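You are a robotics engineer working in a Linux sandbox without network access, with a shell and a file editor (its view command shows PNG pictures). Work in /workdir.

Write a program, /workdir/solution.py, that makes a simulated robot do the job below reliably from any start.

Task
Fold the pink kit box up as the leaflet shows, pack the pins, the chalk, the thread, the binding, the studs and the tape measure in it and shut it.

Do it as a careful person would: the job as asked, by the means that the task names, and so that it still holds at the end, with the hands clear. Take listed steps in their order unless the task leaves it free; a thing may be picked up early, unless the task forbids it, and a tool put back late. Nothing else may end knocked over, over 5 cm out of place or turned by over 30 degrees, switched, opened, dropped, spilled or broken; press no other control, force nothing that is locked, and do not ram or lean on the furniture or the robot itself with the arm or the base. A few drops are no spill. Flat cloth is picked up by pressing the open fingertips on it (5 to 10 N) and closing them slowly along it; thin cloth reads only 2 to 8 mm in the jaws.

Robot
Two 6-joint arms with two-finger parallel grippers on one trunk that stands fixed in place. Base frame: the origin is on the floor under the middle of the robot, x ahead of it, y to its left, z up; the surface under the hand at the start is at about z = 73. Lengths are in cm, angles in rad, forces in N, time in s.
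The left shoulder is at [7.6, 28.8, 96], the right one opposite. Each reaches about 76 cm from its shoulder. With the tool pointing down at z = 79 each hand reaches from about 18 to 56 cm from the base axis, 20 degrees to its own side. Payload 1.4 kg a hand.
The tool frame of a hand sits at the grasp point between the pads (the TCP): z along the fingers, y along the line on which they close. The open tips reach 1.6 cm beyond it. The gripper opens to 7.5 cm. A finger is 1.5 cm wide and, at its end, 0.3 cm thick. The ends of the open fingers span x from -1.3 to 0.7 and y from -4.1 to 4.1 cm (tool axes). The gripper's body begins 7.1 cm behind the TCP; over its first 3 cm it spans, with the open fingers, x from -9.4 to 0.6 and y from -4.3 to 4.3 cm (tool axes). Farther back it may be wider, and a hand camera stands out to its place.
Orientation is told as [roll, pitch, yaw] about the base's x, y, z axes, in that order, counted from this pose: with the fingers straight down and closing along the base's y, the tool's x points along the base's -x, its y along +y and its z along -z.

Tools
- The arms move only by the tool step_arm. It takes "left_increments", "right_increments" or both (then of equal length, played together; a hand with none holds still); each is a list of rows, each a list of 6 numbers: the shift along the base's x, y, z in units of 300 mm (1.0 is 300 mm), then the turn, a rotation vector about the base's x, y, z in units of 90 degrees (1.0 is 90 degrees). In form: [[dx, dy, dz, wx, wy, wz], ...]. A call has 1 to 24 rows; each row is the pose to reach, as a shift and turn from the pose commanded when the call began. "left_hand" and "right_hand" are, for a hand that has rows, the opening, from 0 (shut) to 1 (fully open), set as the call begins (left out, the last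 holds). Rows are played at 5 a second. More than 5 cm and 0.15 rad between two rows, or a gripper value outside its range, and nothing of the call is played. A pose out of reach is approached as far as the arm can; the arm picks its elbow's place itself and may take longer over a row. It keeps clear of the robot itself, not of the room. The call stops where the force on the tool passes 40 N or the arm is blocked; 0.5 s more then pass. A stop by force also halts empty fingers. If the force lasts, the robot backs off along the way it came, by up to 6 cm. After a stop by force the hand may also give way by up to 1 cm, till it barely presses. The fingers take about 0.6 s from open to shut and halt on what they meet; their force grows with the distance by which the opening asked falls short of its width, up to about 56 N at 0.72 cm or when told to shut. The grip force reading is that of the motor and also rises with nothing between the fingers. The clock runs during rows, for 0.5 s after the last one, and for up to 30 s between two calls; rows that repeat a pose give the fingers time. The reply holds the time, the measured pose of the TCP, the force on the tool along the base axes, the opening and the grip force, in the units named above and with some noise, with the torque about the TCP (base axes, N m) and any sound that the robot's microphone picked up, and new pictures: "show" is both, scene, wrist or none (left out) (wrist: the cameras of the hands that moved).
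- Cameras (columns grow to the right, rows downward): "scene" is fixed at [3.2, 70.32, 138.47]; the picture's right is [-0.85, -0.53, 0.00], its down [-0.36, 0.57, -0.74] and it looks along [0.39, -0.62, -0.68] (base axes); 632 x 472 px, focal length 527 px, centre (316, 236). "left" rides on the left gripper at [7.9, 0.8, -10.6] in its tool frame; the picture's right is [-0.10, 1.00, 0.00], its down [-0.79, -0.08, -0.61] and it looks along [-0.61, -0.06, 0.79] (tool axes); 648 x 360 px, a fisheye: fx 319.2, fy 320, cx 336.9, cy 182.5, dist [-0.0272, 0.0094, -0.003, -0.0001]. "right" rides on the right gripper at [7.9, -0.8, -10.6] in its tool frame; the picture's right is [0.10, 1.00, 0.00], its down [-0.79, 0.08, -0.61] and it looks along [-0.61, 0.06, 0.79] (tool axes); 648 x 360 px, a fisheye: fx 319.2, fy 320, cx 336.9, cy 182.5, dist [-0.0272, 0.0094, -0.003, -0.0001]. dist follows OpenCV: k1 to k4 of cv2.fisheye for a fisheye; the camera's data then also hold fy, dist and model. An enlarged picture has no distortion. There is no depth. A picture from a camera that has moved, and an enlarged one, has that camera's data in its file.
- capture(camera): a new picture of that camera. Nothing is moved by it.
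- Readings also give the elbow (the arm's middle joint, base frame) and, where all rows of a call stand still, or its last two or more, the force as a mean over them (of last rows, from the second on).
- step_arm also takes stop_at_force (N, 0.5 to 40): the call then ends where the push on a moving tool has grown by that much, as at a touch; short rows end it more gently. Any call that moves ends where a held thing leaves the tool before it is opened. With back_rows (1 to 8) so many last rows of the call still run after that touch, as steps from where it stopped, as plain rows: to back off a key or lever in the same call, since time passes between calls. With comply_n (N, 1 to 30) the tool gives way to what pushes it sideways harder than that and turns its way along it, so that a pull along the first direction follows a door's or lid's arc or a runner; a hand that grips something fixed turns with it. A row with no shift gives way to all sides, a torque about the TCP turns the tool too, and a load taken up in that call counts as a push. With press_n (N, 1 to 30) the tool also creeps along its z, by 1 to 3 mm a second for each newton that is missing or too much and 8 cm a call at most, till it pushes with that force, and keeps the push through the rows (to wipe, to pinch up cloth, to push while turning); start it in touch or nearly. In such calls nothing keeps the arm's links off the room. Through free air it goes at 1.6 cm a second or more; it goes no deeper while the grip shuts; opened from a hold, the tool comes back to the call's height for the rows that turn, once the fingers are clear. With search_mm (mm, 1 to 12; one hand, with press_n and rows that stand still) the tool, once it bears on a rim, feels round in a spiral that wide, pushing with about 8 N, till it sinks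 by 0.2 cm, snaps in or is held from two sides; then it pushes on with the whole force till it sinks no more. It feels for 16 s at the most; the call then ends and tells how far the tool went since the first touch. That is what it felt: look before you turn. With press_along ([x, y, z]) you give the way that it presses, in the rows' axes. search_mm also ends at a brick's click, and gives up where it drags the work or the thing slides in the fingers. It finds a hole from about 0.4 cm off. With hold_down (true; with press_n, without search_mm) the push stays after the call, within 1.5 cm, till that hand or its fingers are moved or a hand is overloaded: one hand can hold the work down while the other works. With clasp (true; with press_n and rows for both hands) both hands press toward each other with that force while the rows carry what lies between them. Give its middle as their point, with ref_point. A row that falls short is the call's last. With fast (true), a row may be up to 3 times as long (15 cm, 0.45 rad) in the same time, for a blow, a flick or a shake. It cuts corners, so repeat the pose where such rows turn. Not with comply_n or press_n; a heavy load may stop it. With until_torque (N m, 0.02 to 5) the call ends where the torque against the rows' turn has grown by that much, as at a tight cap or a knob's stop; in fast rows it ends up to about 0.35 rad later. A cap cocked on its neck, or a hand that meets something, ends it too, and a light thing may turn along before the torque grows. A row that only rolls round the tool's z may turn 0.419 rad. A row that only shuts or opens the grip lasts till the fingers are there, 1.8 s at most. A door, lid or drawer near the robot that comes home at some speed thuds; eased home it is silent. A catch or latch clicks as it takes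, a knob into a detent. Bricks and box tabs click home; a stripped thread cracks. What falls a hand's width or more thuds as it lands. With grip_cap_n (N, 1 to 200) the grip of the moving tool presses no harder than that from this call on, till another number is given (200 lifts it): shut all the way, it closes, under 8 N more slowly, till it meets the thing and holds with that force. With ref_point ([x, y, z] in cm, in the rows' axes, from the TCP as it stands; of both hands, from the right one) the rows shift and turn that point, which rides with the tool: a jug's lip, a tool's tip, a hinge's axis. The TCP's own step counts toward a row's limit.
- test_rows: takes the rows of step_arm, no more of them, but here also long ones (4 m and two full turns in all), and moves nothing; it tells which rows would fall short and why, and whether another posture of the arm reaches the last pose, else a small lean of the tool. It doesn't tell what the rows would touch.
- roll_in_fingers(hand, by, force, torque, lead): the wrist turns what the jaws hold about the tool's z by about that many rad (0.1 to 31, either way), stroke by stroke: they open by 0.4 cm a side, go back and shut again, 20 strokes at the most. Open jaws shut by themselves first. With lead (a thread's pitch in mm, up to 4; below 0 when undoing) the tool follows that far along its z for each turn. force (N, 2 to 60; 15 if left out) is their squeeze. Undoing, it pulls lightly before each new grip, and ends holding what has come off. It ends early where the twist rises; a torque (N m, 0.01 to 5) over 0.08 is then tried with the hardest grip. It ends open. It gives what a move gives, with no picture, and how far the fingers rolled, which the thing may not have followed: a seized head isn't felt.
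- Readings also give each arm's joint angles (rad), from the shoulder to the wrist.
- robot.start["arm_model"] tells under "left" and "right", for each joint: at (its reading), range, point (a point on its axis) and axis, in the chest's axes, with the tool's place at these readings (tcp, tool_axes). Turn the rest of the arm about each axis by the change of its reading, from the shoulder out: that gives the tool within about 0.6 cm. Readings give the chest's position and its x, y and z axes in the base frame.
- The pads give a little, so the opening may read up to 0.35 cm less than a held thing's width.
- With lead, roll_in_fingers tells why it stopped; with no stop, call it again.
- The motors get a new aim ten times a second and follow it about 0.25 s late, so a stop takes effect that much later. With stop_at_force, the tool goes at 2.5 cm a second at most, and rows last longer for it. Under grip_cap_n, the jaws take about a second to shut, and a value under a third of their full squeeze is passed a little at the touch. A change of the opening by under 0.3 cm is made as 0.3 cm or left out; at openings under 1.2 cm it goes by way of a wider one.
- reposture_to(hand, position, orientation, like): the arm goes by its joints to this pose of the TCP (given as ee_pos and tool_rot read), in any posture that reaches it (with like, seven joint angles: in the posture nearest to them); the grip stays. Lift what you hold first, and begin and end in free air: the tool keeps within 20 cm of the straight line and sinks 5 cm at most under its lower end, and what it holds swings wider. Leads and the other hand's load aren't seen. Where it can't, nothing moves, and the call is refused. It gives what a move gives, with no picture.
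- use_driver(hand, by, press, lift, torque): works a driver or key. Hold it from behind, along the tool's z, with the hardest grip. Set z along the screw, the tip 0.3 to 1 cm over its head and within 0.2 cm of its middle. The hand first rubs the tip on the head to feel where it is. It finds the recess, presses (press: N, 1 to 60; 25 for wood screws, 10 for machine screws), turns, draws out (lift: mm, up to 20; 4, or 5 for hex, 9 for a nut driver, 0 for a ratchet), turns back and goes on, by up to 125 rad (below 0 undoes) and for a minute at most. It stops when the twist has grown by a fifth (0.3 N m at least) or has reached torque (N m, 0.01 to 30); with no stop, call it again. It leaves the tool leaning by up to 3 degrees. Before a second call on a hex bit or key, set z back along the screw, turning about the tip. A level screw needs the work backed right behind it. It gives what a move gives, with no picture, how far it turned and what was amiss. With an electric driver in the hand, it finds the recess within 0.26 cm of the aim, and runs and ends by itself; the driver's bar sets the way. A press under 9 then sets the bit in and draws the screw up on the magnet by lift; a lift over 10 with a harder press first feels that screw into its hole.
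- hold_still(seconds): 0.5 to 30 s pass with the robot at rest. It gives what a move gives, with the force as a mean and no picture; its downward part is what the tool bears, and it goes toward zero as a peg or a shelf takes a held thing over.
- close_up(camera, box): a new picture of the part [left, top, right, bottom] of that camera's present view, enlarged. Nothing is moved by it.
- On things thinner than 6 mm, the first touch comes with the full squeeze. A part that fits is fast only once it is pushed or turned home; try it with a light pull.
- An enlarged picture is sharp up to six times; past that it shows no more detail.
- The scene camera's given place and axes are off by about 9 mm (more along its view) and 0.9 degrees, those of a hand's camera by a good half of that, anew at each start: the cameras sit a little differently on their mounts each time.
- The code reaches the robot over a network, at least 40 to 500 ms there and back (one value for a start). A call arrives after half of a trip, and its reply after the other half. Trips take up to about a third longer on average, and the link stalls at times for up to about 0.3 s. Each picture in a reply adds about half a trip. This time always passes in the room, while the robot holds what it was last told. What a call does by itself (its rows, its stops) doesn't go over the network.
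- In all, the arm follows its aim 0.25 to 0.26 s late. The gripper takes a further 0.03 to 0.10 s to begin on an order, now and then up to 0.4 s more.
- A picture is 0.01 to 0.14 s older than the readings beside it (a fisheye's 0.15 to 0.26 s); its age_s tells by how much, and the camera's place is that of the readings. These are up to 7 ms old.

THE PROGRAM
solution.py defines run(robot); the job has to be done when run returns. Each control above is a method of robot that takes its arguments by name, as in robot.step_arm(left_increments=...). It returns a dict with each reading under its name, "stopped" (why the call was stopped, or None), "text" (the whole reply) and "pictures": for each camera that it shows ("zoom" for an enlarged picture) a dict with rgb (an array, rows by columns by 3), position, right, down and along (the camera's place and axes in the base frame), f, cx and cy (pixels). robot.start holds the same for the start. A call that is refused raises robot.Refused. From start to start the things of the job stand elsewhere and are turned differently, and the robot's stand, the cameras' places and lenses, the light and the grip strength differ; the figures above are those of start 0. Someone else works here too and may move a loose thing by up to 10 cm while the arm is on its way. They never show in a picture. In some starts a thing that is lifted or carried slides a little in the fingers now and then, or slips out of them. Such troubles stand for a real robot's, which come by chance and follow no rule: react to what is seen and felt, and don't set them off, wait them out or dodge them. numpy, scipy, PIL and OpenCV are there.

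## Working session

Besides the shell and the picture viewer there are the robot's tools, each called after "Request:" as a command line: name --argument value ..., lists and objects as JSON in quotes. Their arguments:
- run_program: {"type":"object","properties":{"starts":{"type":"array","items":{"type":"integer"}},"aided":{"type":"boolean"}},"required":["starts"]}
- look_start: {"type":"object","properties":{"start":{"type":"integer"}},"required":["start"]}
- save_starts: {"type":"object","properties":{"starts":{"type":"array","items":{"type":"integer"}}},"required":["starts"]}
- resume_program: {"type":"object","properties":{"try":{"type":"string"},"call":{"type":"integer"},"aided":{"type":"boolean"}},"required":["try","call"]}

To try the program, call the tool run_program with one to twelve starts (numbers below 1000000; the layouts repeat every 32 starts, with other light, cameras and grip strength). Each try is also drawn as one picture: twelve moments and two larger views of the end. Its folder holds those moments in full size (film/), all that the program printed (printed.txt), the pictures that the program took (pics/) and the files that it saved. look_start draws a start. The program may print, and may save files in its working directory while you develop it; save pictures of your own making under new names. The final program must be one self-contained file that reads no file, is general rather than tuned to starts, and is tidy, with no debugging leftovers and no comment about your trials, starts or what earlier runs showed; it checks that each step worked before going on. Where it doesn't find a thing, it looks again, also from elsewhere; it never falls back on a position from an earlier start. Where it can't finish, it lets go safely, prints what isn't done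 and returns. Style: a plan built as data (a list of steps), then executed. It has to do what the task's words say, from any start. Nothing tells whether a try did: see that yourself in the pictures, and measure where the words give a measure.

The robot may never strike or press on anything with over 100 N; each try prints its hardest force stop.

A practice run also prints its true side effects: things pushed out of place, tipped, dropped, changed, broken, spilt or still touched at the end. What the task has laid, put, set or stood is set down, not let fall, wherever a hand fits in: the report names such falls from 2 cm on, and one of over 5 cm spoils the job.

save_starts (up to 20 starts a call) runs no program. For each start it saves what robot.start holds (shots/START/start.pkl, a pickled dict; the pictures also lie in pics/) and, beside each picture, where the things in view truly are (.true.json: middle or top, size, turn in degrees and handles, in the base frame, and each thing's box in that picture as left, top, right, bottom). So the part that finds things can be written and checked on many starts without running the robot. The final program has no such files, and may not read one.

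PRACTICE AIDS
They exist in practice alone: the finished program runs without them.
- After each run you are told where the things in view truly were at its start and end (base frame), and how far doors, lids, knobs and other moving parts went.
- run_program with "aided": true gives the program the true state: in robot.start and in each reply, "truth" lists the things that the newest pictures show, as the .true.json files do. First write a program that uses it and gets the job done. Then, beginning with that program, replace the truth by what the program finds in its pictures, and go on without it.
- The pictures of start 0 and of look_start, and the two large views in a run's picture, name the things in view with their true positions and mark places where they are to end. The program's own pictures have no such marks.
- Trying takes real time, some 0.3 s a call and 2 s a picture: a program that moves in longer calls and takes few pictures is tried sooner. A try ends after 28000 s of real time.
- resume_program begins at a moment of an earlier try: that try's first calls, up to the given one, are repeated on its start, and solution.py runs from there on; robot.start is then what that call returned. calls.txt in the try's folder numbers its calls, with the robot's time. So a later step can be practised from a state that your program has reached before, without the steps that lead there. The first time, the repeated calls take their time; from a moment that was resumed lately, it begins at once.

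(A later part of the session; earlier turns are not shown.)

```bash
cd /workdir; cat src/j_lid.py; cat src/e_room.py; cat /tmp/plan.txt | cut -c1-420
```

```text
# ---------------------------------------------------------------- shutting the lid

def lid_point(total, along=LID):
    """A point on the lid, as (y, z) of the box, when lid and back wall share this angle as they do of themselves."""
    return (HALF_WIDTH, CARD / 2) + WALL * polar(np.interp(total, (0, 60, 105), (0, 48, 90))) + along * polar(total)


def lid_angles(total):
    wall = float(np.interp(total, (0, 60, 105), (0, 48, 90)))
    return {'back wall': wall, 'lid': total - wall}


def behind(facing, x=0):
    return Section((x, 0), (0, 1), facing)


def before(facing, x=0):
    return Section((x, 0), (0, -1), facing)


@dataclass(frozen=True)
class CreaseLid:
    """Lift the lid by its flap, then push it upright from behind, while the other hand presses on what is packed."""
    tries = 3
    outcome = {'back wall': 50, 'lid': 15}

    def __str__(self):
        return 'raising the back wall'

    def done(self, rig):
        return rise(rig.belief.angles, 'lid') >= 55

    @staticmethod
    def lifting(section, grasp, total):
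        flap = total + grasp.rest + 4
        return section.tip(lid_point(total) + grasp.radius * polar(flap), 90 - flap)

    @staticmethod
    def pushing(section, total, back=0.0):
        """The flank of the shut fingers against the lid's edge, their tips well behind the lid."""
        tilt = np.interp(total, (16, 40, 100, 180), (15, 25, 35, 10))
        flank, depth = max(total, 109 - tilt), np.interp(total, (16, 25, 85, 120), (4.5, 5.7, 3.4, 4))
        return section.tip(lid_point(total) - depth * polar(flank) + (0.4 + back) * polar(flank - 90), tilt)

    def ways(self, rig, angles):
        """Only such as leave the box where it can be shut, for it is hard to move once the lid is up."""
        ways = []
        for shut in Shut().ways(rig, angles):
            section = shut.choice[0]
            grasp = Grasp(Section.across('lid flap', section.facing), FLAP, angles['lid flap'])
            aims = [self.pushing(section, 20, 1.5), self.pushing(section, 120), self.pushing(section, 62, 3).backed(6),
                    self.lifting(section, grasp, 66)]
            press = before(-section.facing, THINGS['studs'].slot[0]).tip((-THINGS['studs'].slot[1], 2.1), 28, force=(0, -10))
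            ways.append(Way((section, grasp), shut.left + grasp.aims() + aims, shut.right + [press.shifted(7 * UP), press],
                            stance=press.shifted(0)))
        return ways

    def perform(self, rig, way):
        section, grasp = way.choice
        rig.hold_down(way, 10)
        if rise(rig.belief.angles, 'lid') < 16:
            self.lift(rig, way)
        total = rise(rig.belief.angles, 'lid')
        if total < 16:
            raise Trouble('the lid has not come up')
        start = self.pushing(section, total, 1.5)
        rig.fly('left', start.shifted(9 * UP + 2 * Y).within(rig.frame).pose, 0)
        rig.follow('left', [start.shifted(3 * UP + Y), start], pace=2, free=True)
        rig.follow('left', [self.pushing(section, angle) for angle in np.linspace(total, 120, 24)], pace=1)
        rig.wait(12)
        rig.follow('left', [self.pushing(section, angle) for angle in np.linspace(120, 62, 10)], pace=2)
        rig.follow('left', [self.pushing(section, 62, 3), self.pushing(section, 62, 3).backed(6)], pace=2)
        rig.lift_holder(way)
        rig.belief.expect(self.outcome, 8)
        rig.look('right', 'scene', doubts=[lid_angles(total)])

    def lift(self, rig, way):
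        section, grasp = way.choice
        rig.approach('left', grasp.above(), 3.3, way)
        grasp = replace(grasp, rest=rig.belief.angles['lid flap'])
        grasp.take(rig)
        rig.follow('left', [self.lifting(section, grasp, total) for total in np.linspace(0, 66, 12)])
        rig.wait(15)
        rig.follow('left', [self.lifting(section, grasp, total) for total in np.linspace(66, 30, 6)])
        rig.grip('left', 3)
        rig.follow('left', [self.lifting(section, grasp, 30).backed(6)], pace=2, rest=2)
        rig.belief.expect(lid_angles(28))
        rig.look('left', 'scene', doubts=[lid_angles(0)])


@dataclass(frozen=True)
class Shut:
    """The left hand brings the lid over; the right straddles its front edge, bends the flap in and presses it home."""
    tries = 4
    outcome = {}
    KEPT = 153
    # The lid's and the flap's angle, and how far down the flap the outer fingertip is.
    TUCK = (66, 66, 3.4), (66, 82, 3.2), (66, 96, 3), (67, 106, 2.9), (69, 109, 2.8), (73, 108, 2.8), (78, 107, 2.7)

    def __str__(self):
        return 'shutting the lid'

    def done(self, rig):
        return rise(rig.belief.angles, 'lid') > 173

    @staticmethod
    def keeping(section, total, force=0):
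        """The open jaws with one tip on the lid and the other behind the back wall."""
        tip = lid_point(total, 6.3) + 0.4 * polar(total - 90)
        tilt = min(52, np.degrees(np.arccos(min(1, (8.55 - tip[0]) / JAWS)))) if total > 120 else 52
        return section.tip(tip, tilt, -JAWS / 2, force * polar(total + 90))

    @staticmethod
    def on_lid(lid, back=2.5):
        return (-HALF_WIDTH, WALL + CARD / 2) + (LID - back) * polar(90 - lid) + CARD / 2 * polar(180 - lid)

    def pressing(self, section, lid, tilt, width):
        return section.tip(self.on_lid(lid), tilt, -width / 2)

    def straddling(self, section, lid, flap, radius):
        """One fingertip on the lid and the other on the flap: the aim and the opening."""
        tip = self.on_lid(lid, 0) + radius * polar(90 - lid - flap) + CARD / 2 * (polar(180 - lid - flap) - polar(180 - lid))
        across = tip - self.on_lid(lid)
        return section.tip(tip, -np.degrees(np.arctan2(across[1], across[0])), norm(across) / 2), norm(across)

    def ways(self, rig, angles):
        ways = []
        for facing in (1, -1):
            back, front = behind(facing), before(-facing, facing)
            left = [self.keeping(back, 50).backed(12), self.keeping(back, 50), self.keeping(back, 110, 4), self.keeping(back, self.KEPT, 4)]
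            right = [front.tip((10.3, 9), 50), front.tip((8.5, 3.9), 50), self.pressing(front, 54, 15, JAWS).shifted(3 * UP),
                     self.straddling(front, *self.TUCK[3])[0], self.pressing(front, 94, 0, 5)]
            ways.append(Way((back, front), left, right))
        return ways

    def perform(self, rig, way):
        back, front = way.choice
        self.bring_over(rig, way)
        self.tuck(rig, front)
        rig.wait(15)
        kept, pressed = self.keeping(back, self.KEPT), self.pressing(front, 91, 0, rig.width('right'))
        rig.follow('left', [kept.shifted(Y + 2 * UP), kept.shifted(4 * Y + 9 * UP)], pace=1.5)
        rig.follow('right', [pressed.shifted(3 * UP), pressed.shifted(13 * UP - 3 * Y)], pace=1.5)
        rig.wait(5)
        rig.belief.expect({'back wall': 89, 'lid': 91, 'lid flap': 86}, 4)
        rig.belief.loosen(0.5, 1, 0)
        rig.look('right', 'left', 'scene', doubts=[{'back wall': wall, 'lid': lid, 'lid flap': 50} for wall, lid in ((55, 48), (83, 62), (86, 78))])

    def bring_over(self, rig, way):
        """Push the lid over, with the right hand's fingers before the front wall so that the box does not slide."""
        back, front = way.choice
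        rig.approach('right', way.right[0], 0, way)
        rig.follow('right', [front.tip((10.3, 3.9), 50)], pace=2, free=True)
        rig.follow('right', [way.right[1]], pace=0.7)
        total = min(rise(rig.belief.angles, 'lid') - 6, 130)
        rig.fly('left', self.keeping(back, total).backed(12).within(rig.frame).pose, JAWS)
        rig.follow('left', [self.keeping(back, total)], pace=1.5)
        rig.follow('left', [self.keeping(back, angle, np.interp(angle, (65, 100), (0, 3))) for angle in np.linspace(total, self.KEPT, 24)])
        rig.follow('right', [front.tip((12.3, 5), 50), front.tip((16.3, 14), 30)], pace=2)
        rig.follow('right', [way.right[2].shifted(-6 * Y), way.right[2]], width=JAWS, free=True)
        rig.belief.expect({'back wall': 90, 'lid': self.KEPT - 90})
        rig.look('right', 'scene')

    def tuck(self, rig, front):
        """The box gives way with the left hand's tip behind it, and the right hand makes up for that and for its own lag."""
        lag = 0 * UP

        def steer(aim, width):
            give = carried(rig.local('left'), [(0, s * JAWS / 2, TIP) for s in (1, -1)])[:, 1].max() + 0.1 - HALF_WIDTH
            aim = aim.shifted(np.clip(give, 0, 2) * Y)
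            rig.follow('right', [aim.shifted(lag)], pace=0.5, width=width, cap=200, rest=2)
            miss = (aim.pose - rig.local('right'))[:3, 3]
            lag[:] = np.clip(lag + 0.9 * miss, -2, 2)
            return -miss[2]

        rig.follow('right', [self.pressing(front, lid, tilt, JAWS) for lid, tilt in np.linspace((54, 15), (66, 10), 4)], pace=1.5)
        steer(*self.straddling(front, 66, min(rig.belief.angles['lid flap'], 60) - 10, 3.5))
        for stage in self.TUCK:
            aim, width = self.straddling(front, *stage)
            steer(aim, width)
        if steer(*self.straddling(front, 82, 101, 1.8)) > 0.9:
            raise Trouble('the flap has come down on the front wall')
        lag[:] = 0
        for lid, tilt, width in ((85, 8, 3.6), (88, 0, 5), (91, 0, 5), (91, 0, 5)):
            steer(self.pressing(front, lid, tilt, width), width)

# ---------------------------------------------------------------- the table and what is on it

@dataclass(frozen=True)
class Thing:
    """Something to pack: its size, its colour as log_colour gives it, and its place in the box."""
    size: tuple
    round: bool
    colour: tuple
    slot: tuple


THINGS = {
    'pins': Thing((5.4, 3.6, 1.8), False, (-0.35, 0.53), (-6.1, -3.2)),
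    'chalk': Thing((5.0, 4.0, 1.7), False, (0.28, -1.25), (5.85, 3.7)),
    'thread': Thing((5.6, 3.8, 1.9), False, (-0.5, -0.53), (5.95, -3.2)),
    'binding': Thing((5.4, 3.4, 1.8), False, (0.48, 0.55), (-6.2, 3.7)),
    'studs': Thing((4.5, 4.5, 1.8), True, (-0.65, -0.02), (-0.1, -3.2)),
    'tape measure': Thing((4.8, 4.8, 1.8), True, (1.15, -0.12), (-0.3, 3.7))}
GREY = np.array([0.08, -0.06])
BOARD = 0.9

CELL, CORNER = 0.5, np.array([-10.0, -70.0])
PLANE = np.stack(np.meshgrid(CORNER[0] + CELL * np.arange(220), CORNER[1] + CELL * np.arange(320), TABLE, indexing='ij'), -1)[:, :, 0]


def painted(polygons):
    """A map of the table's cells that lie in any of these convex polygons."""
    mask = np.zeros(PLANE.shape[:2], np.uint8)
    for polygon in polygons:
        cells = ((np.asarray(polygon)[:, :2] - CORNER) / CELL)[:, ::-1]
        cv2.fillConvexPoly(mask, cv2.convexHull(np.round(16 * cells).astype(np.int32)), 1, shift=4)
    return mask > 0


def signed_distance(mask):
    return CELL * (ndimage.distance_transform_edt(~mask) - ndimage.distance_transform_edt(mask))


def grown(mask, by):
    """The mask widened by so many cm, or narrowed if that is negative."""
    return signed_distance(mask) <= by if mask.any() else mask


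def lookup(chart, points):
    cells = np.moveaxis((points[..., :2] - CORNER) / CELL, -1, 0)
    return ndimage.map_coordinates(chart, cells, order=1, mode='nearest')


def outlines(frames):
    return [carried(T, [(*corner, 0) for corner in BLANK[name].outline]) for T, name in zip(frames, PANELS)]


def likely_spots(view, image, angles, near, count=4):
    """The spots at which the box, folded like this, best matches the pink in a picture."""
    evidence = np.nan_to_num(sample(image, view.project(PLANE)) - 0.5).astype(np.float32)
    middle = np.array(PLANE.shape[:2]) // 2
    matches = []
    for yaw in range(-180, 180, 4):
        shapes = [view.origin + (p - view.origin) * (view.origin[2] - TABLE) / (view.origin[2] - p[:, 2:])
                  for p in outlines(lying((*near, yaw)) @ fold(angles))]
        shadow = painted([p[:, :2] - near + PLANE[tuple(middle)][:2] for p in shapes]).astype(np.uint8)
        kernel = (shadow - 0.5 * (cv2.dilate(shadow, np.ones((9, 9))) - shadow)).astype(np.float32)
        scores = cv2.filter2D(evidence, -1, kernel, borderType=cv2.BORDER_CONSTANT)
        matches.append((scores.max(), *PLANE[np.unravel_index(scores.argmax(), scores.shape)][:2], yaw))
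    spots = []
    for _, *spot in sorted(matches, reverse=True):
        if all(abs(wrap(spot[2] - other[2])) > 20 for other in spots):
            spots.append(np.array(spot))
    return spots[:count]


def thing_corners(thing, spot, foot):
    rim = polar(np.arange(0, 360, 15)) if thing.round else np.array([(1, 1), (1, -1), (-1, -1), (-1, 1)])
    return carried(lying(spot), [(*xy, foot + z) for xy in rim * thing.size[:2] / 2 for z in (0, thing.size[2])])


def find_thing(view, thing, foot_at):
    """Fit a thing to each patch of its colour; a list of (miss in cm, spot, height of its foot)."""
    *colours, bright = log_colour(view.rgb)
    colours, hue = np.stack(colours, -1) - GREY, thing.colour - GREY
    strength, aside = colours @ hue / (hue @ hue), abs(colours @ (unit(hue)[::-1] * (1, -1)))
    shaded_pink = (colours[..., 0] > 0.3) & (abs(colours[..., 1]) < 0.2) & ((colours[..., 0] < 0.75) | (bright < 4.2))
    mask = ndimage.binary_opening((strength > 0.62) & (aside < 0.17) & ~shaded_pink, np.ones((2, 2)))
    mask = ndimage.binary_dilation(mask, iterations=12, mask=(strength > 0.48) & (aside < 0.24) & ~shaded_pink)
    labels, count = ndimage.label(ndimage.binary_dilation(mask, iterations=3))
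    ways, grid, fits = polar(np.arange(0, 360, 10)), PLANE[::2, ::2].reshape(-1, 3) + 2 * UP, []
    grid_pixels = view.project(grid)
    for label in 1 + np.argsort(-np.bincount(labels[mask], minlength=count + 1)[1:])[:3]:
        pixels = np.argwhere(mask & (labels == label))[:, ::-1]
        if len(pixels) < 25 or not view.shows(pixels).all():
            continue
        extents = (pixels @ ways.T).max(0) + 0.5
        place = grid[norm(grid_pixels - (pixels.min(0) + pixels.max(0)) / 2).argmin()]
        if norm(place[:2]) > 80 or unit(view.origin - place)[2] < 0.35:
            continue
        foot, scale = foot_at(place), norm(place - view.origin) / view.focal[0]

        def misses(spot):
            """The patch should reach as far as the whole thing, but its sides may be too dark to show their colour."""
            reach = view.project(thing_corners(thing, spot, foot)) @ ways.T - extents
            top, whole = reach[1::2].max(0), reach.max(0)
            return scale * (0.85 * (np.maximum(top, 0) + np.minimum(whole, 0)) + 0.15 * whole)

        fit = min((least_squares(misses, (*place[:2], yaw), loss='cauchy', f_scale=0.12, x_scale=(1, 1, 20), max_nfev=20)
                   for yaw in ((0,) if thing.round else (0, 45, 90, 135))), key=lambda fit: fit.cost)
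        if norm(fit.x[:2] - place[:2]) < 4:
            fits.append((abs(fit.fun).mean(), fit.x, foot))
    return sorted(fits, key=lambda fit: fit[0])


class Room:
    """Maps of the table top, of the board on it, and of everything taller."""

    def __init__(self, sights, frames, places):
        card = painted(outlines(frames))
        wood, other = np.zeros((2, *card.shape), bool)
        for view, hidden in sights:
            bare, cluttered = self.read(view, hidden, card, wood)
            wood, other = wood | bare, other | cluttered
        tray = painted([places] if len(places) else [])
        self.board = grown(grown(~wood & ~grown(card, 0.5) & grown(tray, 8), -2), 2) | grown(tray, 3)
        table = painted([PLANE[wood | self.board | painted(outlines(frames)[:1])]])
        before = np.logical_or.accumulate(table[::-1])[::-1] & ~np.logical_or.accumulate(grown(table, -3))
        tall = grown(grown((other | ~table) & ~wood & ~card & ~before & ~grown(self.board, 1), -1.5), 1.5)
        self.to_edge = -signed_distance(table)
        self.to_board = signed_distance(self.board)
        self.to_tall = signed_distance(tall)

    @staticmethod
    def read(view, hidden, card, known):
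        """The cells that one picture shows to be bare table top, and those it shows to be something else."""
        pixels = view.project(PLANE)
        red, blue, bright = (sample(np.where(hidden, np.nan, layer), pixels) for layer in log_colour(view.rgb))
        seen = (unit(view.origin - PLANE)[..., 2] > 0.4) & (bright > 4.6)
        around = (grown(card, 6) | known) & ~grown(card, 1)
        wooden = seen & around & (red > 0.1) & (red < 0.4) & (blue < -0.18)
        if wooden.sum() < 100:
            return np.zeros_like(card), np.zeros_like(card)
        alike = (abs(red - np.median(red[wooden])) < 0.07) & (abs(blue - np.median(blue[wooden])) < 0.085)
        labels, count = ndimage.label(grown(seen & alike & (np.hypot(*np.gradient(bright)) < 0.12), -1.5))
        areas, beside, old = (np.bincount(labels[mask], minlength=count + 1) for mask in (labels > 0, around, known))
        table = (areas > 0) & ((areas > 2000) & (beside > 50) | (old > areas / 2))
        return grown(table[labels], 2), (bright > 4.6) & ~alike

    def gap(self, middles, radii):
        """The gap between balls and the surroundings, counting the board as high as what is on it."""
        over_board = np.maximum(lookup(self.to_board, middles), middles[..., 2] - TABLE - 2.8)
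        return (np.minimum(lookup(self.to_tall, middles), over_board) - radii).min(-1)

0 [  34.8   25.3 -102.7]: Pr Fo Pr Fo >(37,23,173) Ea Ea Pr >(39,31,179) Ra0.3 >(35,35,-157) Ro0.3 Ea Ea >(59,49,113) Pr Fo Pr Fo >(33,7,5) Pr Fo Pa Pa Pa Pa Pa Pa >(33,11,5) Cr Sh 6 legs 79 s
1 [ 34.2   8.  -21. ]: >drag(24,36,-21) Pr0.8 >(32,34,105) Fo Pr Fo >(42,30,-165) Ea Ea Pr Ra0.3 Ro0.3 Ea Ea0.9 >(56,52,123) Pr Fo Pr Fo >(32,2,-3) Pr Fo Pa Pa Pa Pa Pa Pa >(30,10,3) Cr Sh 6 legs 62 s
2 [34.4 25.2 11.8]: Pr0.4 !!Fold >(36,25,72) Pr Fo >(32,13,-24) Ea0.9 !!Ear >(34,15,-12) Pr0.9 !!RaiseFront !!RollOver Ea0.8 >(50,19,96) Ea0.8 Pr >(56,19,90) Fo Pr Fo0.7 >(46,15,24) Pr Fo !!Pack >(32,13,6) Pa Pa Pa Pa0.8 Pa Cr0.8 Sh0.8 7 legs 32 s
3 [ 36.3  22.3 -50. ]: >drag(32,44,-50) Pr Fo Pr Fo >(36,36,-176) Ea Ea Pr >(32,36,-158) Ra0.3 >(36,34,-152) Ro0.3 >(32,40,-152) Ea Ea >(60,44,106) Pr Fo Pr Fo >(34,16,10) Pr Fo Pa Pa Pa Pa Pa Pa !!CreaseLid !!Shut 7 legs 56 s
4 [ 30.8  17.7 -56.2]: >drag(33,22,-56) Pr0.8 >drag(27,28,-56) >(33,30,-104) Fo Pr Fo >(23,38,-152) Ea >(37,34,154) Ea >(33,30,10) Pr >(33,38,142) >(27,36,178) Ra0.3 Ro0.3 Ea >(33,40,-158) Ea >(61,22,76) Pr Fo Pr Fo >(49,32,46) Pr Fo Pa Pa !!Pack Pa Pa Pa !!CreaseLid !!Shut 11 legs 53 s
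5 [ 32.8  27.1 -19.3]: Pr0.4 !!Fold >(35,25,-73) Pr Fo >(39,27,-175) Ea Ea Pr >(37,33,-169) >(37,33,179) Ra0.3 Ro0.3 Ea Ea >(57,49,119) Pr Fo Pr Fo >(33,9,5) Pr Fo Pa Pa Pa Pa Pa Pa >(31,11,5) Cr Sh 7 legs 65 s
6 [ 33.6  21.  -93. ]: Pr Fo Pr >(36,29,-105) Fo >(38,29,177) Ea Ea Pr Ra0.3 >(34,35,-165) Ro0.3 Ea Ea >(60,49,111) Pr Fo Pr Fo >(34,7,3) Pr Fo Pa Pa Pa Pa Pa Pa >(34,15,9) Cr0.7 Sh0.7 6 legs 63 s
7 [ 29.7   8.9 -70.9]: >drag(34,31,-71) Pr Fo Pr Fo >(38,27,-179) Ea Ea Pr Ra0.4 >(34,35,-161) Ro0.3 Ea Ea >(60,43,109) Pr Fo Pr Fo >(34,7,7) Pr Fo Pa Pa Pa Pa Pa Pa >(32,13,7) Cr Sh 6 legs 51 s
8 [36.7 25.5 16.4]: >drag(37,9,16) Pr0.9 >drag(51,37,16) >(33,29,-98) Fo Pr Fo >(37,23,172) Ea Ea Pr >(39,29,178) Ra0.3 Ro0.3 Ea Ea >(61,45,106) Pr Fo Pr Fo >(33,7,4) Pr Fo Pa Pa Pa Pa Pa Pa >(31,11,4) Cr Sh 8 legs 82 s
9 [ 37.8  16.1 -76. ]: Pr Fo >(38,26,-112) Pr Fo >(38,26,-178) Ea Ea Pr Ra0.4 >(38,32,176) >(40,32,-178) Ro0.3 Ea Ea >(62,36,98) Pr Fo Pr Fo >(34,0,2) Pr Fo Pa Pa Pa Pa Pa Pa >(32,10,2) Cr Sh 7 legs 66 s
10 [ 42.5  18.8 -74.6]: Pr Fo >(36,27,-111) Pr Fo >(36,33,177) Ea Ea Pr >(34,35,-159) Ra0.3 Ro0.3 Ea Ea >(60,43,105) Pr Fo Pr Fo >(46,43,63) Pr Fo Pa Pa Pa Pa >(32,15,9) Pa Pa Cr0.5 Sh0.5 6 legs 50 s
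11 [ 41.1  18.9 -90.1]: Pr Fo >(39,27,-120) Pr Fo >(37,33,180) Ea Ea Pr Ra0.3 Ro0.3 Ea Ea >(59,47,108) Pr Fo Pr Fo >(33,11,6) Pr Fo Pa Pa Pa Pa Pa Pa >(35,15,12) Cr0.4 Sh0.4 5 legs 46 s
12 [44.6 22.8 11.1]: Pr0.7 >(37,25,71) Fo Pr Fo >(37,25,173) Ea Ea Pr >(39,31,179) Ra0.3 Ro0.3 Ea Ea >(61,47,107) Pr Fo Pr Fo >(35,7,-1) Pr Fo Pa Pa Pa Pa Pa Pa >(33,11,5) Cr Sh 6 legs 70 s
13 [53.4 20.6 25.9]: >drag(35,15,26) Pr >drag(51,35,26) >(33,31,-94) Fo Pr Fo >(35,25,170) Ea Ea Pr >(37,33,176) Ra0.3 Ro0.3 Ea Ea >(61,43,104) Pr Fo Pr Fo >(33,7,2) Pr Fo Pa Pa Pa Pa Pa Pa >(33,13,8) Cr Sh 8 legs 73 s
14 [ 37.3  20.3 -60.5]: Pr0.8 >(33,30,-96) Fo Pr Fo >(37,26,180) Ea Ea Pr Ra0.3 >(39,32,180) Ro0.3 Ea Ea >(61,40,102) Pr Fo Pr Fo >(33,2,6) Pr Fo Pa Pa Pa Pa Pa Pa >(29,8,-0) Cr Sh 6 legs 62 s
15 [ 42.4  10.8 -33.1]: >drag(42,23,-33) Pr0.7 >(32,29,-99) Fo Pr Fo >(36,23,171) Ea Ea Pr >(34,29,-165) Ra0.4 >(40,27,171) Ro0.3 Ea Ea >(60,17,69) Pr Fo Pr Fo >(34,1,3) Pr Fo Pa Pa Pa Pa Pa Pa >(34,13,9) Cr Sh 8 legs 54 s
16 [ 36.4  13.7 -97.6]: Pr Fo Pr0.8 >(40,22,-122) Fo Ea0.9 >(42,26,-170) Ea Pr >(38,30,178) Ra0.3 Ro0.3 Ea Ea >(60,46,106) Pr Fo Pr Fo >(32,8,-2) Pr Fo Pa Pa Pa Pa Pa Pa Cr1.0 Sh 5 legs 57 s
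17 [39.8 14.  56.3]: Pr >(34,28,80) Fo Pr Fo >(38,26,176) Ea Ea Pr Ra0.4 >(40,32,176) Ro0.3 Ea Ea >(58,52,116) Pr Fo Pr Fo >(34,2,2) Pr Fo Pa Pa Pa Pa Pa Pa >(32,10,2) Cr Sh 6 legs 54 s
18 [ 42.4  14.7 -88.5]: Pr Fo >(38,27,-112) Pr Fo >(38,27,-178) Ea Ea Pr >(38,31,170) Ra0.3 Ro0.3 Ea >(38,31,176) Ea >(62,27,80) Pr Fo Pr Fo >(36,5,2) Pr Fo Pa Pa Pa Pa Pa Pa >(36,13,8) Cr0.9 Sh0.9 7 legs 55 s
19 [47.1 24.2 41.9]: >drag(43,24,42) Pr0.9 >(33,30,84) Fo Pr Fo >(33,34,180) Ea >(35,34,180) Ea Pr Ra0.3 Ro0.3 Ea >(35,36,-174) Ea >(55,58,126) Pr Fo Pr Fo >(33,12,6) Pr Fo Pa Pa Pa Pa Pa Pa >(31,12,6) Cr0.1 Sh0.1 8 legs 85 s
20 [ 40.3  11.7 -82.1]: Pr1.0 Fo >(40,24,-118) Pr Fo >(38,30,-178) Ea Ea Pr Ra0.3 Ro0.3 Ea Ea >(62,38,98) Pr Fo Pr Fo >(44,12,20) Pr Fo Pa Pa Pa Pa Pa Pa >(36,12,8) Cr0.5 >(42,6,8) Sh 6 legs 70 s
21 [43.8 19.2 28.2]: >drag(36,11,28) Pr >drag(44,11,28) >(34,29,82) Fo Pr Fo >(36,25,172) Ea Ea Pr >(34,35,-164) Ra0.3 Ro0.3 Ea Ea >(56,1,52) Pr Fo Pr Fo >(36,-1,-2) Pr Fo Pa Pa Pa Pa Pa Pa >(32,11,4) Cr Sh 8 legs 81 s
22 [ 52.4  23.9 -15. ]: >drag(40,34,-15) Pr0.7 >drag(44,38,-15) >(34,28,-105) Fo Pr Fo >(36,34,-177) Ea Ea Pr >(34,32,-165) Ra0.3 Ro0.3 Ea Ea >(62,38,99) Pr Fo Pr Fo >(34,10,9) Pr Fo Pa Pa Pa Pa Pa Pa >(30,12,3) Cr0.1 >(28,10,-3) Sh0.7 9 legs 88 s
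23 [ 36.9  19.6 -67. ]: Pr Fo0.9 >(37,28,-109) Pr Fo >(39,28,-175) Ea Ea Pr >(39,32,173) Ra0.3 >(35,34,-175) Ro0.3 Ea Ea >(61,40,101) Pr Fo Pr Fo >(33,2,5) Pr Fo Pa Pa Pa Pa Pa Pa >(31,12,5) Cr Sh 7 legs 80 s
24 [ 45.9  26.2 -21.6]: >drag(42,30,-22) Pr0.7 >drag(46,30,-22) >(34,28,-100) Fo Pr Fo >(36,28,170) Ea Ea Pr >(38,32,176) Ra0.3 >(40,32,-178) Ro0.3 Ea Ea >(60,44,104) Pr Fo Pr Fo >(34,6,2) Pr Fo Pa Pa Pa Pa Pa Pa >(34,12,8) Cr Sh 9 legs 93 s
25 [ 49.   24.7 155.1]: >drag(35,37,155) Pr0.4 !!Fold >(39,27,-115) Pr Fo >(37,25,173) Ea Ea Pr >(39,31,179) Ra0.3 Ro0.3 Ea Ea >(63,35,95) Pr Fo Pr Fo >(33,3,5) Pr Fo Pa Pa Pa Pa Pa Pa >(31,11,5) Cr Sh 7 legs 89 s
26 [38.8 23.4 46.8]: Pr >(37,25,71) Fo Pr Fo >(37,31,179) Ea Ea Pr Ra0.3 Ro0.3 Ea Ea >(61,45,107) Pr Fo Pr Fo >(33,9,-1) Pr Fo Pa Pa Pa Pa Pa Pa >(35,13,11) Cr0.5 Sh0.5 5 legs 65 s
27 [38.8 17.9  8.2]: >drag(41,22,8) Pr0.7 >drag(51,26,8) >(35,28,-106) Fo Pr Fo >(37,26,176) Ea Ea Pr Ra0.3 >(39,32,176) >(39,32,170) Ro0.3 Ea Ea >(63,26,80) Pr Fo Pr Fo >(37,4,8) Pr Fo Pa Pa Pa Pa Pa Pa >(31,10,2) Cr Sh 9 legs 97 s
28 [ 31.8   7.1 -86. ]: Pr0.8 >(34,29,-98) Fo Pr Fo >(38,27,178) Ea Ea Pr Ra0.3 >(38,33,178) Ro0.3 Ea Ea >(58,5,58) Pr Fo Pr Fo >(38,3,4) Pr Fo Pa Pa Pa Pa Pa Pa >(34,13,10) Cr Sh 6 legs 44 s
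```

```bash
cd /workdir; cat src/z_dev.py; cat src/t_plan.py; cat src/t_state.py; cat det; tail -3 /tmp/plan.txt | cut -c1-400
```

```text
# ================================================================ development overlay
import pickle, time, base64, zlib
np.set_printoptions(precision=1, suppress=True, linewidth=200)
TRUTH, SEEN, LOG = {}, {}, []
DEV = dict(verbose=1, resume=None, stop=None, zoom=())
_call, _see, _mended = Rig.call, Rig.see, Fit.mended
def short(n): return ''.join(w[0] for w in n.split())
def dev_call(self, name, **kw):
    r = _call(self, name, **kw)
    for t in r.get('truth', []):
        n = t['name'].replace('pink kit box ', '').replace('lid wing', 'wing'); TRUTH[n] = t; SEEN[n] = self.reply['time']
    if 'click' in r['text'] or 'thud' in r['text']: note(self, [l for l in r['text'].split('\n') if 'click' in l or 'thud' in l])
    if name == 'step_arm' and (r['stopped'] or 'short' in r['text']): note(self, 'STOP', r['stopped'], [l[:150] for l in r['text'].split('\n') if 'short' in l])
    return r
def note(rig, *a): print(f"{rig.reply['time']:.0f}", *a, file=open('detail.txt', 'a'))
def dev_mended(self, shots):
    f = _mended(self, shots); DEV['fit'] = f"{f.share:.2f}" + ('' if f is self else ' MENDED') + ''.join(f' !{short(n)}{a:.0f}/{s:.0f}' for n, a, s in zip(PANELS, f.agree, f.shown) if s > 10 and a < .5 * s); return f
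Fit.mended = dev_mended
def status(rig):
    t = TRUTH.get('pink kit box'); s = rig.belief.spot; o = f'({s[0]:.0f},{s[1]:.0f},{wrap(s[2]):.0f})'
    if t:
        e = s - [*t['centre'][:2], t['yaw']]; e[2] = wrap(e[2]); o += f' e{e}' + (f" tilt{t['tilt']}" if t['tilt'] else '')
    for n, a in rig.belief.angles.items():
        v = TRUTH.get(n, {}).get('now', np.nan); fresh = SEEN.get(n, -9) > rig.reply['time'] - 3
        if fresh and abs(a - v) > 6 or abs(a - rig.told.get(n, 0)) > 3.5 or (fresh and abs(v - rig.told.get(n + '!', 0)) > 3.5):
            o += f" {short(n)}={a:.0f}/{v:.0f}{'' if fresh else '?'}"; rig.told[n] = a
            if fresh: rig.told[n + '!'] = v
    return o
def dev_see(self, shots, doubts=()):
    b = self.belief.copy()
    try: return _see(self, shots, doubts)
    finally:
        note(self, 'see', ''.join(s.view.camera[0] for s in shots), DEV.get('fit'), status(self))
        LOG.append((self.reply['time'], b, [(replace(s.view, rgb=cv2.imencode('.png', s.view.rgb)[1]), s.tool, np.packbits(s.hidden)) for s in shots], doubts, self.belief.copy(), dict(TRUTH), dict(SEEN)))
        pickle.dump([(t, (b.x, b.P), [(v.__dict__, tl, h) for v, tl, h in s], d, (a.x, a.P), T, S) for t, b, s, d, a, T, S in LOG[-1:]][0], open('looks.pkl', 'ab')); LOG.clear()
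Rig.call, Rig.see, Rig.told = dev_call, dev_see, {}
def peek(rig, tag, *hands, cams=('scene', 'left', 'right')):
    for c in cams: rig.call('capture', camera=c)
    t = TRUTH.get('pink kit box', {})
    note(rig, ' *', tag, np.round((np.linalg.inv(rig.frame) @ [*t['centre'], 1])[:2], 1), t.get('yaw'), t.get('tilt') or '', ' '.join(f"{short(n)}={v['now']:.0f}" for n, v in TRUTH.items() if 'now' in v and SEEN[n] > rig.reply['time'] - 1.5 and any(k in n for k in DEV.get('only', ('',)))),
         *[f"{h[0]}: F{(rig.frame[:3, :3].T @ rig.reply[h + '_wrist_force']).round().astype(int)} w{rig.width(h)} off{(np.linalg.inv(rig.frame)[:3, :3] @ (read_pose(rig.reply, h) - rig.arms[h].aim.pose)[:3, 3])}" for h in hands])
def zoom(rig, name, size=34):
    p = View.of('scene', rig.call('capture', camera='scene')['pictures']['scene']); P = rig.frame[:3, 3] + 4 * UP
    u, v = p.project(P); w = min(315, p.focal[0] * size / 2 / norm(P - p.origin)); h = min(235, w * .75); u, v = np.clip(u, w, 632 - w), np.clip(v, h, 472 - h)
    cv2.imwrite(f"z{rig.reply['time']:05.0f}_{name}.png", rig.call('close_up', camera='scene', box=[int(u - w), int(v - h), int(u + w), int(v + h)])['pictures']['zoom']['rgb'][..., ::-1])
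def save(rig, at, plan):
    rig.wait(.5)
    d = dict(at=at, first=plan[0].crease.split()[0], belief=(rig.belief.x, rig.belief.P), room=rig.room.__dict__, things=rig.things, packed=rig.packed, truth=TRUTH, time=rig.reply['time'],
             arms={h: {**a.__dict__, 'aim': a.aim.__dict__} for h, a in rig.arms.items()})
    pickle.dump(d, open(f"state_{at:02d}_{rig.reply['time']:06.1f}.pkl", 'wb'))
class Stop(BaseException): pass
_prepare, _slide, _execute, _survey, _plan = Site.prepare, Site.slide, execute, Bench.survey, best_plan
def dev_prepare(self, steps):
    at = self.plan.index(steps[0])
    if DEV['stop'] is not None and at >= DEV['stop']: save(self, at, self.plan); raise Stop
    save(self, at, self.plan); t = self.reply['time']; way = _prepare(self, steps); c = way.choice
    if self.reply['time'] > t: save(self, at, self.plan)
    c = c[0] if isinstance(c, tuple) and isinstance(c[0], Section) else c; c = getattr(c, 'section', c); c = (np.round(c.origin, 1).tolist(), c.facing, c.pitch) if isinstance(c, Section) else c if len(str(c)) < 50 else ''
    note(self, '==', at, steps[0], c, f'{self.rate(way, self.frame[None])[0]:.1f}'); return way
def dev_slide(self, handle, path):
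    note(self, 'slide', handle.choice and (handle.choice[0], handle.choice[1].section.pitch), path[0], path[-1]); _slide(self, handle, path)
def dev_execute(rig, plan):
    rig.plan = plan; return _execute(rig, plan, DEV['resume']['at'] if DEV['resume'] else 0)
Site.prepare, Site.slide, execute = dev_prepare, dev_slide, dev_execute
def dev_survey(rig):
    d = DEV['resume']
    if not d: _survey(rig); note(rig, 'things', {n: (round(float(norm(s[:2] - TRUTH[n]['centre'][:2])), 1) if n in TRUTH else s) for n, (s, f) in rig.things.items()}); return
    rig.belief = Belief(*d['belief']); rig.room = Room.__new__(Room); rig.room.__dict__.update(d['room']); rig.things, rig.packed = d['things'], d['packed'] or {}; TRUTH.update(d['truth']); SEEN.update(dict.fromkeys(TRUTH, -9))
    for h, a in d['arms'].items(): rig.arms[h].__dict__.update(a, aim=Aim(**a['aim']))
    rig.told.update(rig.belief.angles); rig.told.update({n + '!': a for n, a in rig.belief.angles.items()})
def best_plan(rig):
    d = DEV['resume']; return make_plan(d['first'], OTHER[d['first']]) if d else _plan(rig)
Bench.survey = dev_survey
_run, _print = run, print
def print(*a, **k):
    _print(*a, **k)
    if 'file' not in k: _print(*a, file=open('detail.txt', 'a'))
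def run(robot):
    try: _run(robot)
    except Stop: print('stopped')
    print('cpu', round(time.process_time()))
_move, _wait = Rig.move, Rig.wait
def traced(rig): return getattr(rig, 'tracing', False)
def dev_move(self, hand, aims, **kw):
    try:
        _move(self, hand, aims, **kw); off = (read_pose(self.reply, hand) - self.arms[hand].aim.pose)[:3, 3]
        if kw.get('free'): print(hand[0], round(self.reply['time']), *off.round(2), *np.degrees(self.arms[hand].trim).round(2), *joints(hand, self.arms[hand].aim.pose).round(2), file=open('free.txt', 'a'))
    finally:
        if traced(self):
            import inspect; f = [x for x in inspect.stack()[1:] if x.function not in ('follow', 'grip', 'move')][0]
            if f.function not in ('fly',):
                peek(self, f"{f.function[:4]}:{f.lineno}", *DEV.get('hands', [hand]), cams=DEV.get('cams', ('scene', hand)))
                if DEV.get('zooms') and hand in DEV.get('zoomhand', HANDS): zoom(self, f'{f.lineno}', DEV['zooms'])
def dev_wait(self, s):
    _wait(self, s)
    if traced(self) and s > 1: peek(self, f'wait{s}', 'left', cams=DEV.get('cams', ('scene', 'left')))
Rig.move, Rig.wait = dev_move, dev_wait
_prep2 = Site.prepare
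def dev_prepare2(self, steps):
    self.tracing = False
    if DEV.get('once') and self.__dict__.setdefault('begun', []).count(steps[0]) >= DEV['once']: save(self, self.plan.index(steps[0]), self.plan); raise Stop
    way = _prep2(self, steps); self.__dict__.setdefault('begun', []).append(steps[0]); self.tracing = self.plan.index(steps[0]) in DEV.get('trace', ()); return way
Site.prepare = dev_prepare2
_spot = Bench.spot_thing
def dev_spot(self, name, views, miss, *a):
    ok = _spot(self, name, views, miss, *a)
    if hasattr(self, 'plan'):
        t = TRUTH.get(name); s = self.things.get(name, [0 * UP])[0]; fits = [round(f[0], 2) for v in views for f in find_thing(v, THINGS[name], self.foot_at)]
        note(self, ' thing', name, ok, np.array(fits).round(2).tolist(), t and np.r_[s[:2] - t['centre'][:2], wrap(2 * (s[2] - t['yaw'])) / 2 * (not THINGS[name].round)], t and t['tilt'] or '', self.packed.get(name, ''))
    return ok
Bench.spot_thing = dev_spot
import pickle,time,sys,glob
exec(''.join(open(f).read() for f in sorted(glob.glob('/workdir/src/[a-k]_*.py'))))
np.set_printoptions(precision=1,suppress=True,linewidth=200)
ROOMS=pickle.load(open('/tmp/rooms.pkl','rb'))
def make(s):
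    class R: start=pickle.load(open(f'/workdir/shots/{s}/start.pkl','rb'))
    spot,room,places,tr=ROOMS[s]; rig=Bench(R); rig.room=Room.__new__(Room); rig.room.__dict__.update(room); rig.belief.expect_spot(spot)
    for n,p in zip(THINGS,places): rig.things[n]=np.array([*p,tr.get(n,tr['binding'])['yaw']]),.9
    return rig
if __name__=='__main__':
  for s in map(int,sys.argv[1:]):
    rig=make(s); plan=best_plan(rig); out=f'{s} {rig.belief.spot}:'; t0=time.time(); legs=[]
    def slide(h,path):
        global out
        rig.belief.expect_spot(path[-1]); out+=f" >{'drag' if not h.choice else ''}({path[-1][0]:.0f},{path[-1][1]:.0f},{wrap(path[-1][2]):.0f})"; legs.append(1)
        if h.choice: rig.belief.expect({h.choice[0]:max(50,rig.belief.angles[h.choice[0]])})
    rig.slide=slide
    for k,st in enumerate(plan):
        if st.done(rig): continue
        try: rig.prepare(plan[k:]); r=rig.choose(st.ways(rig,rig.belief.angles),rig.frame)[0]; out+=f' {type(st).__name__[:2]}'+(f'{r:.1f}' if r<1 else '')
        except Trouble as e: out+=f' !!{type(st).__name__}'
        if st.outcome: rig.belief.expect(st.outcome)
    print(out,len(legs),'legs',round(time.time()-t0),'s',flush=True)
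# load(run, prefix) -> offline rig at a saved state
import pickle,time,sys,glob
exec(''.join(open(f).read() for f in sorted(glob.glob('/workdir/src/[a-k]_*.py'))))
np.set_printoptions(precision=2,suppress=True,linewidth=200)
def load(run,pre,k=0):
    r=glob.glob('/workdir/runs/'+run.replace('_','_start')+('' if '_' in run else '*'))[0]; d=pickle.load(open(sorted(glob.glob(r+f'/state_{pre}*'))[k],'rb')); s=int(r.split('start')[1])%32
    class R: start=pickle.load(open(f'/workdir/shots/{s}/start.pkl','rb'))
    rig=Bench(R); rig.belief=Belief(*d['belief']); rig.room=Room.__new__(Room); rig.room.__dict__.update(d['room']); rig.things,rig.packed=d['things'],d['packed']
    return rig,make_plan(d['first'],OTHER[d['first']])
def explain(rig,way,frame=None):
    frame=rig.frame if frame is None else frame
    for h in HANDS:
        for a in getattr(way,h):
            a=a.within(frame); e=rig.belief.x[SLOT[h]]; q=joints(h,a.pose)-e[:6]; c=a.command(h)-e[:6]; rm=lambda q:np.minimum(q-LIMITS[0],LIMITS[1]-q)
            print(h,a.pose[:3,3].round(0),'room',rm(q).min().round(2),'j',rm(q).argmin()+1,'cmd',rm(c).min().round(2),'j',rm(c).argmin()+1,'trunk',trunk_gap(h,a.pose).round(1),'room',rig.room.gap(balls(h,a.pose),BALLS[:,3]).round(1),'lean',norm(chain(h,c+e[:6])[0][:3,3]-a.pose[:3,3]).round(1))
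    if len(way.hold): print('stance',rig.find_stance(way,rig.belief.angles,frame)[0])
#!/bin/bash
# det RUN_start [from to] | det RUN_start -t (around troubles)
d=$(ls -d /workdir/runs/${1%_*}_start${1#*_}); f() { sed -e 's/  */ /g' -e 's/\[ /[/g' -e 's/; the commanded pose is now the measured one//' -e 's/(the readings are from after the stop)//' -e 's/ l: F\[[^]]*\] w7.[0-9]*/ L/' $d/detail.txt | uniq | cut -c1-${W:-190}; }
if [ "$2" = -t ]; then f | grep -E -B${3:-2} -A${4:-1} "^While|STOP (stopped|None)" | grep -v "held thing"; elif [ "$2" = -s ]; then f | grep -E "==|slide|While" | sed -e 's/(\[.*) //' | awk '{printf "%s; ", $0}' | sed -e 's/== //g' -e 's/ the / /g'; echo; else f | awk -v a=${2:-0} -v b=${3:-1e9} '{if($1+0>0)t=$1+0} t>=a&&t<=b'; fi
26 [38.8 23.4 46.8]: Pr >(37,25,71) Fo Pr Fo >(37,31,179) Ea Ea Pr Ra0.3 Ro0.3 Ea Ea >(61,45,107) Pr Fo Pr Fo >(33,9,-1) Pr Fo Pa Pa Pa Pa Pa Pa >(35,13,11) Cr0.5 Sh0.5 5 legs 65 s
27 [38.8 17.9  8.2]: >drag(41,22,8) Pr0.7 >drag(51,26,8) >(35,28,-106) Fo Pr Fo >(37,26,176) Ea Ea Pr Ra0.3 >(39,32,176) >(39,32,170) Ro0.3 Ea Ea >(63,26,80) Pr Fo Pr Fo >(37,4,8) Pr Fo Pa Pa Pa Pa Pa Pa >(31,10,2) Cr Sh 9 legs 97 s
28 [ 31.8   7.1 -86. ]: Pr0.8 >(34,29,-98) Fo Pr Fo >(38,27,178) Ea Ea Pr Ra0.3 >(38,33,178) Ro0.3 Ea Ea >(58,5,58) Pr Fo Pr Fo >(38,3,4) Pr Fo Pa Pa Pa Pa Pa Pa >(34,13,10) Cr Sh 6 legs 44 s
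```

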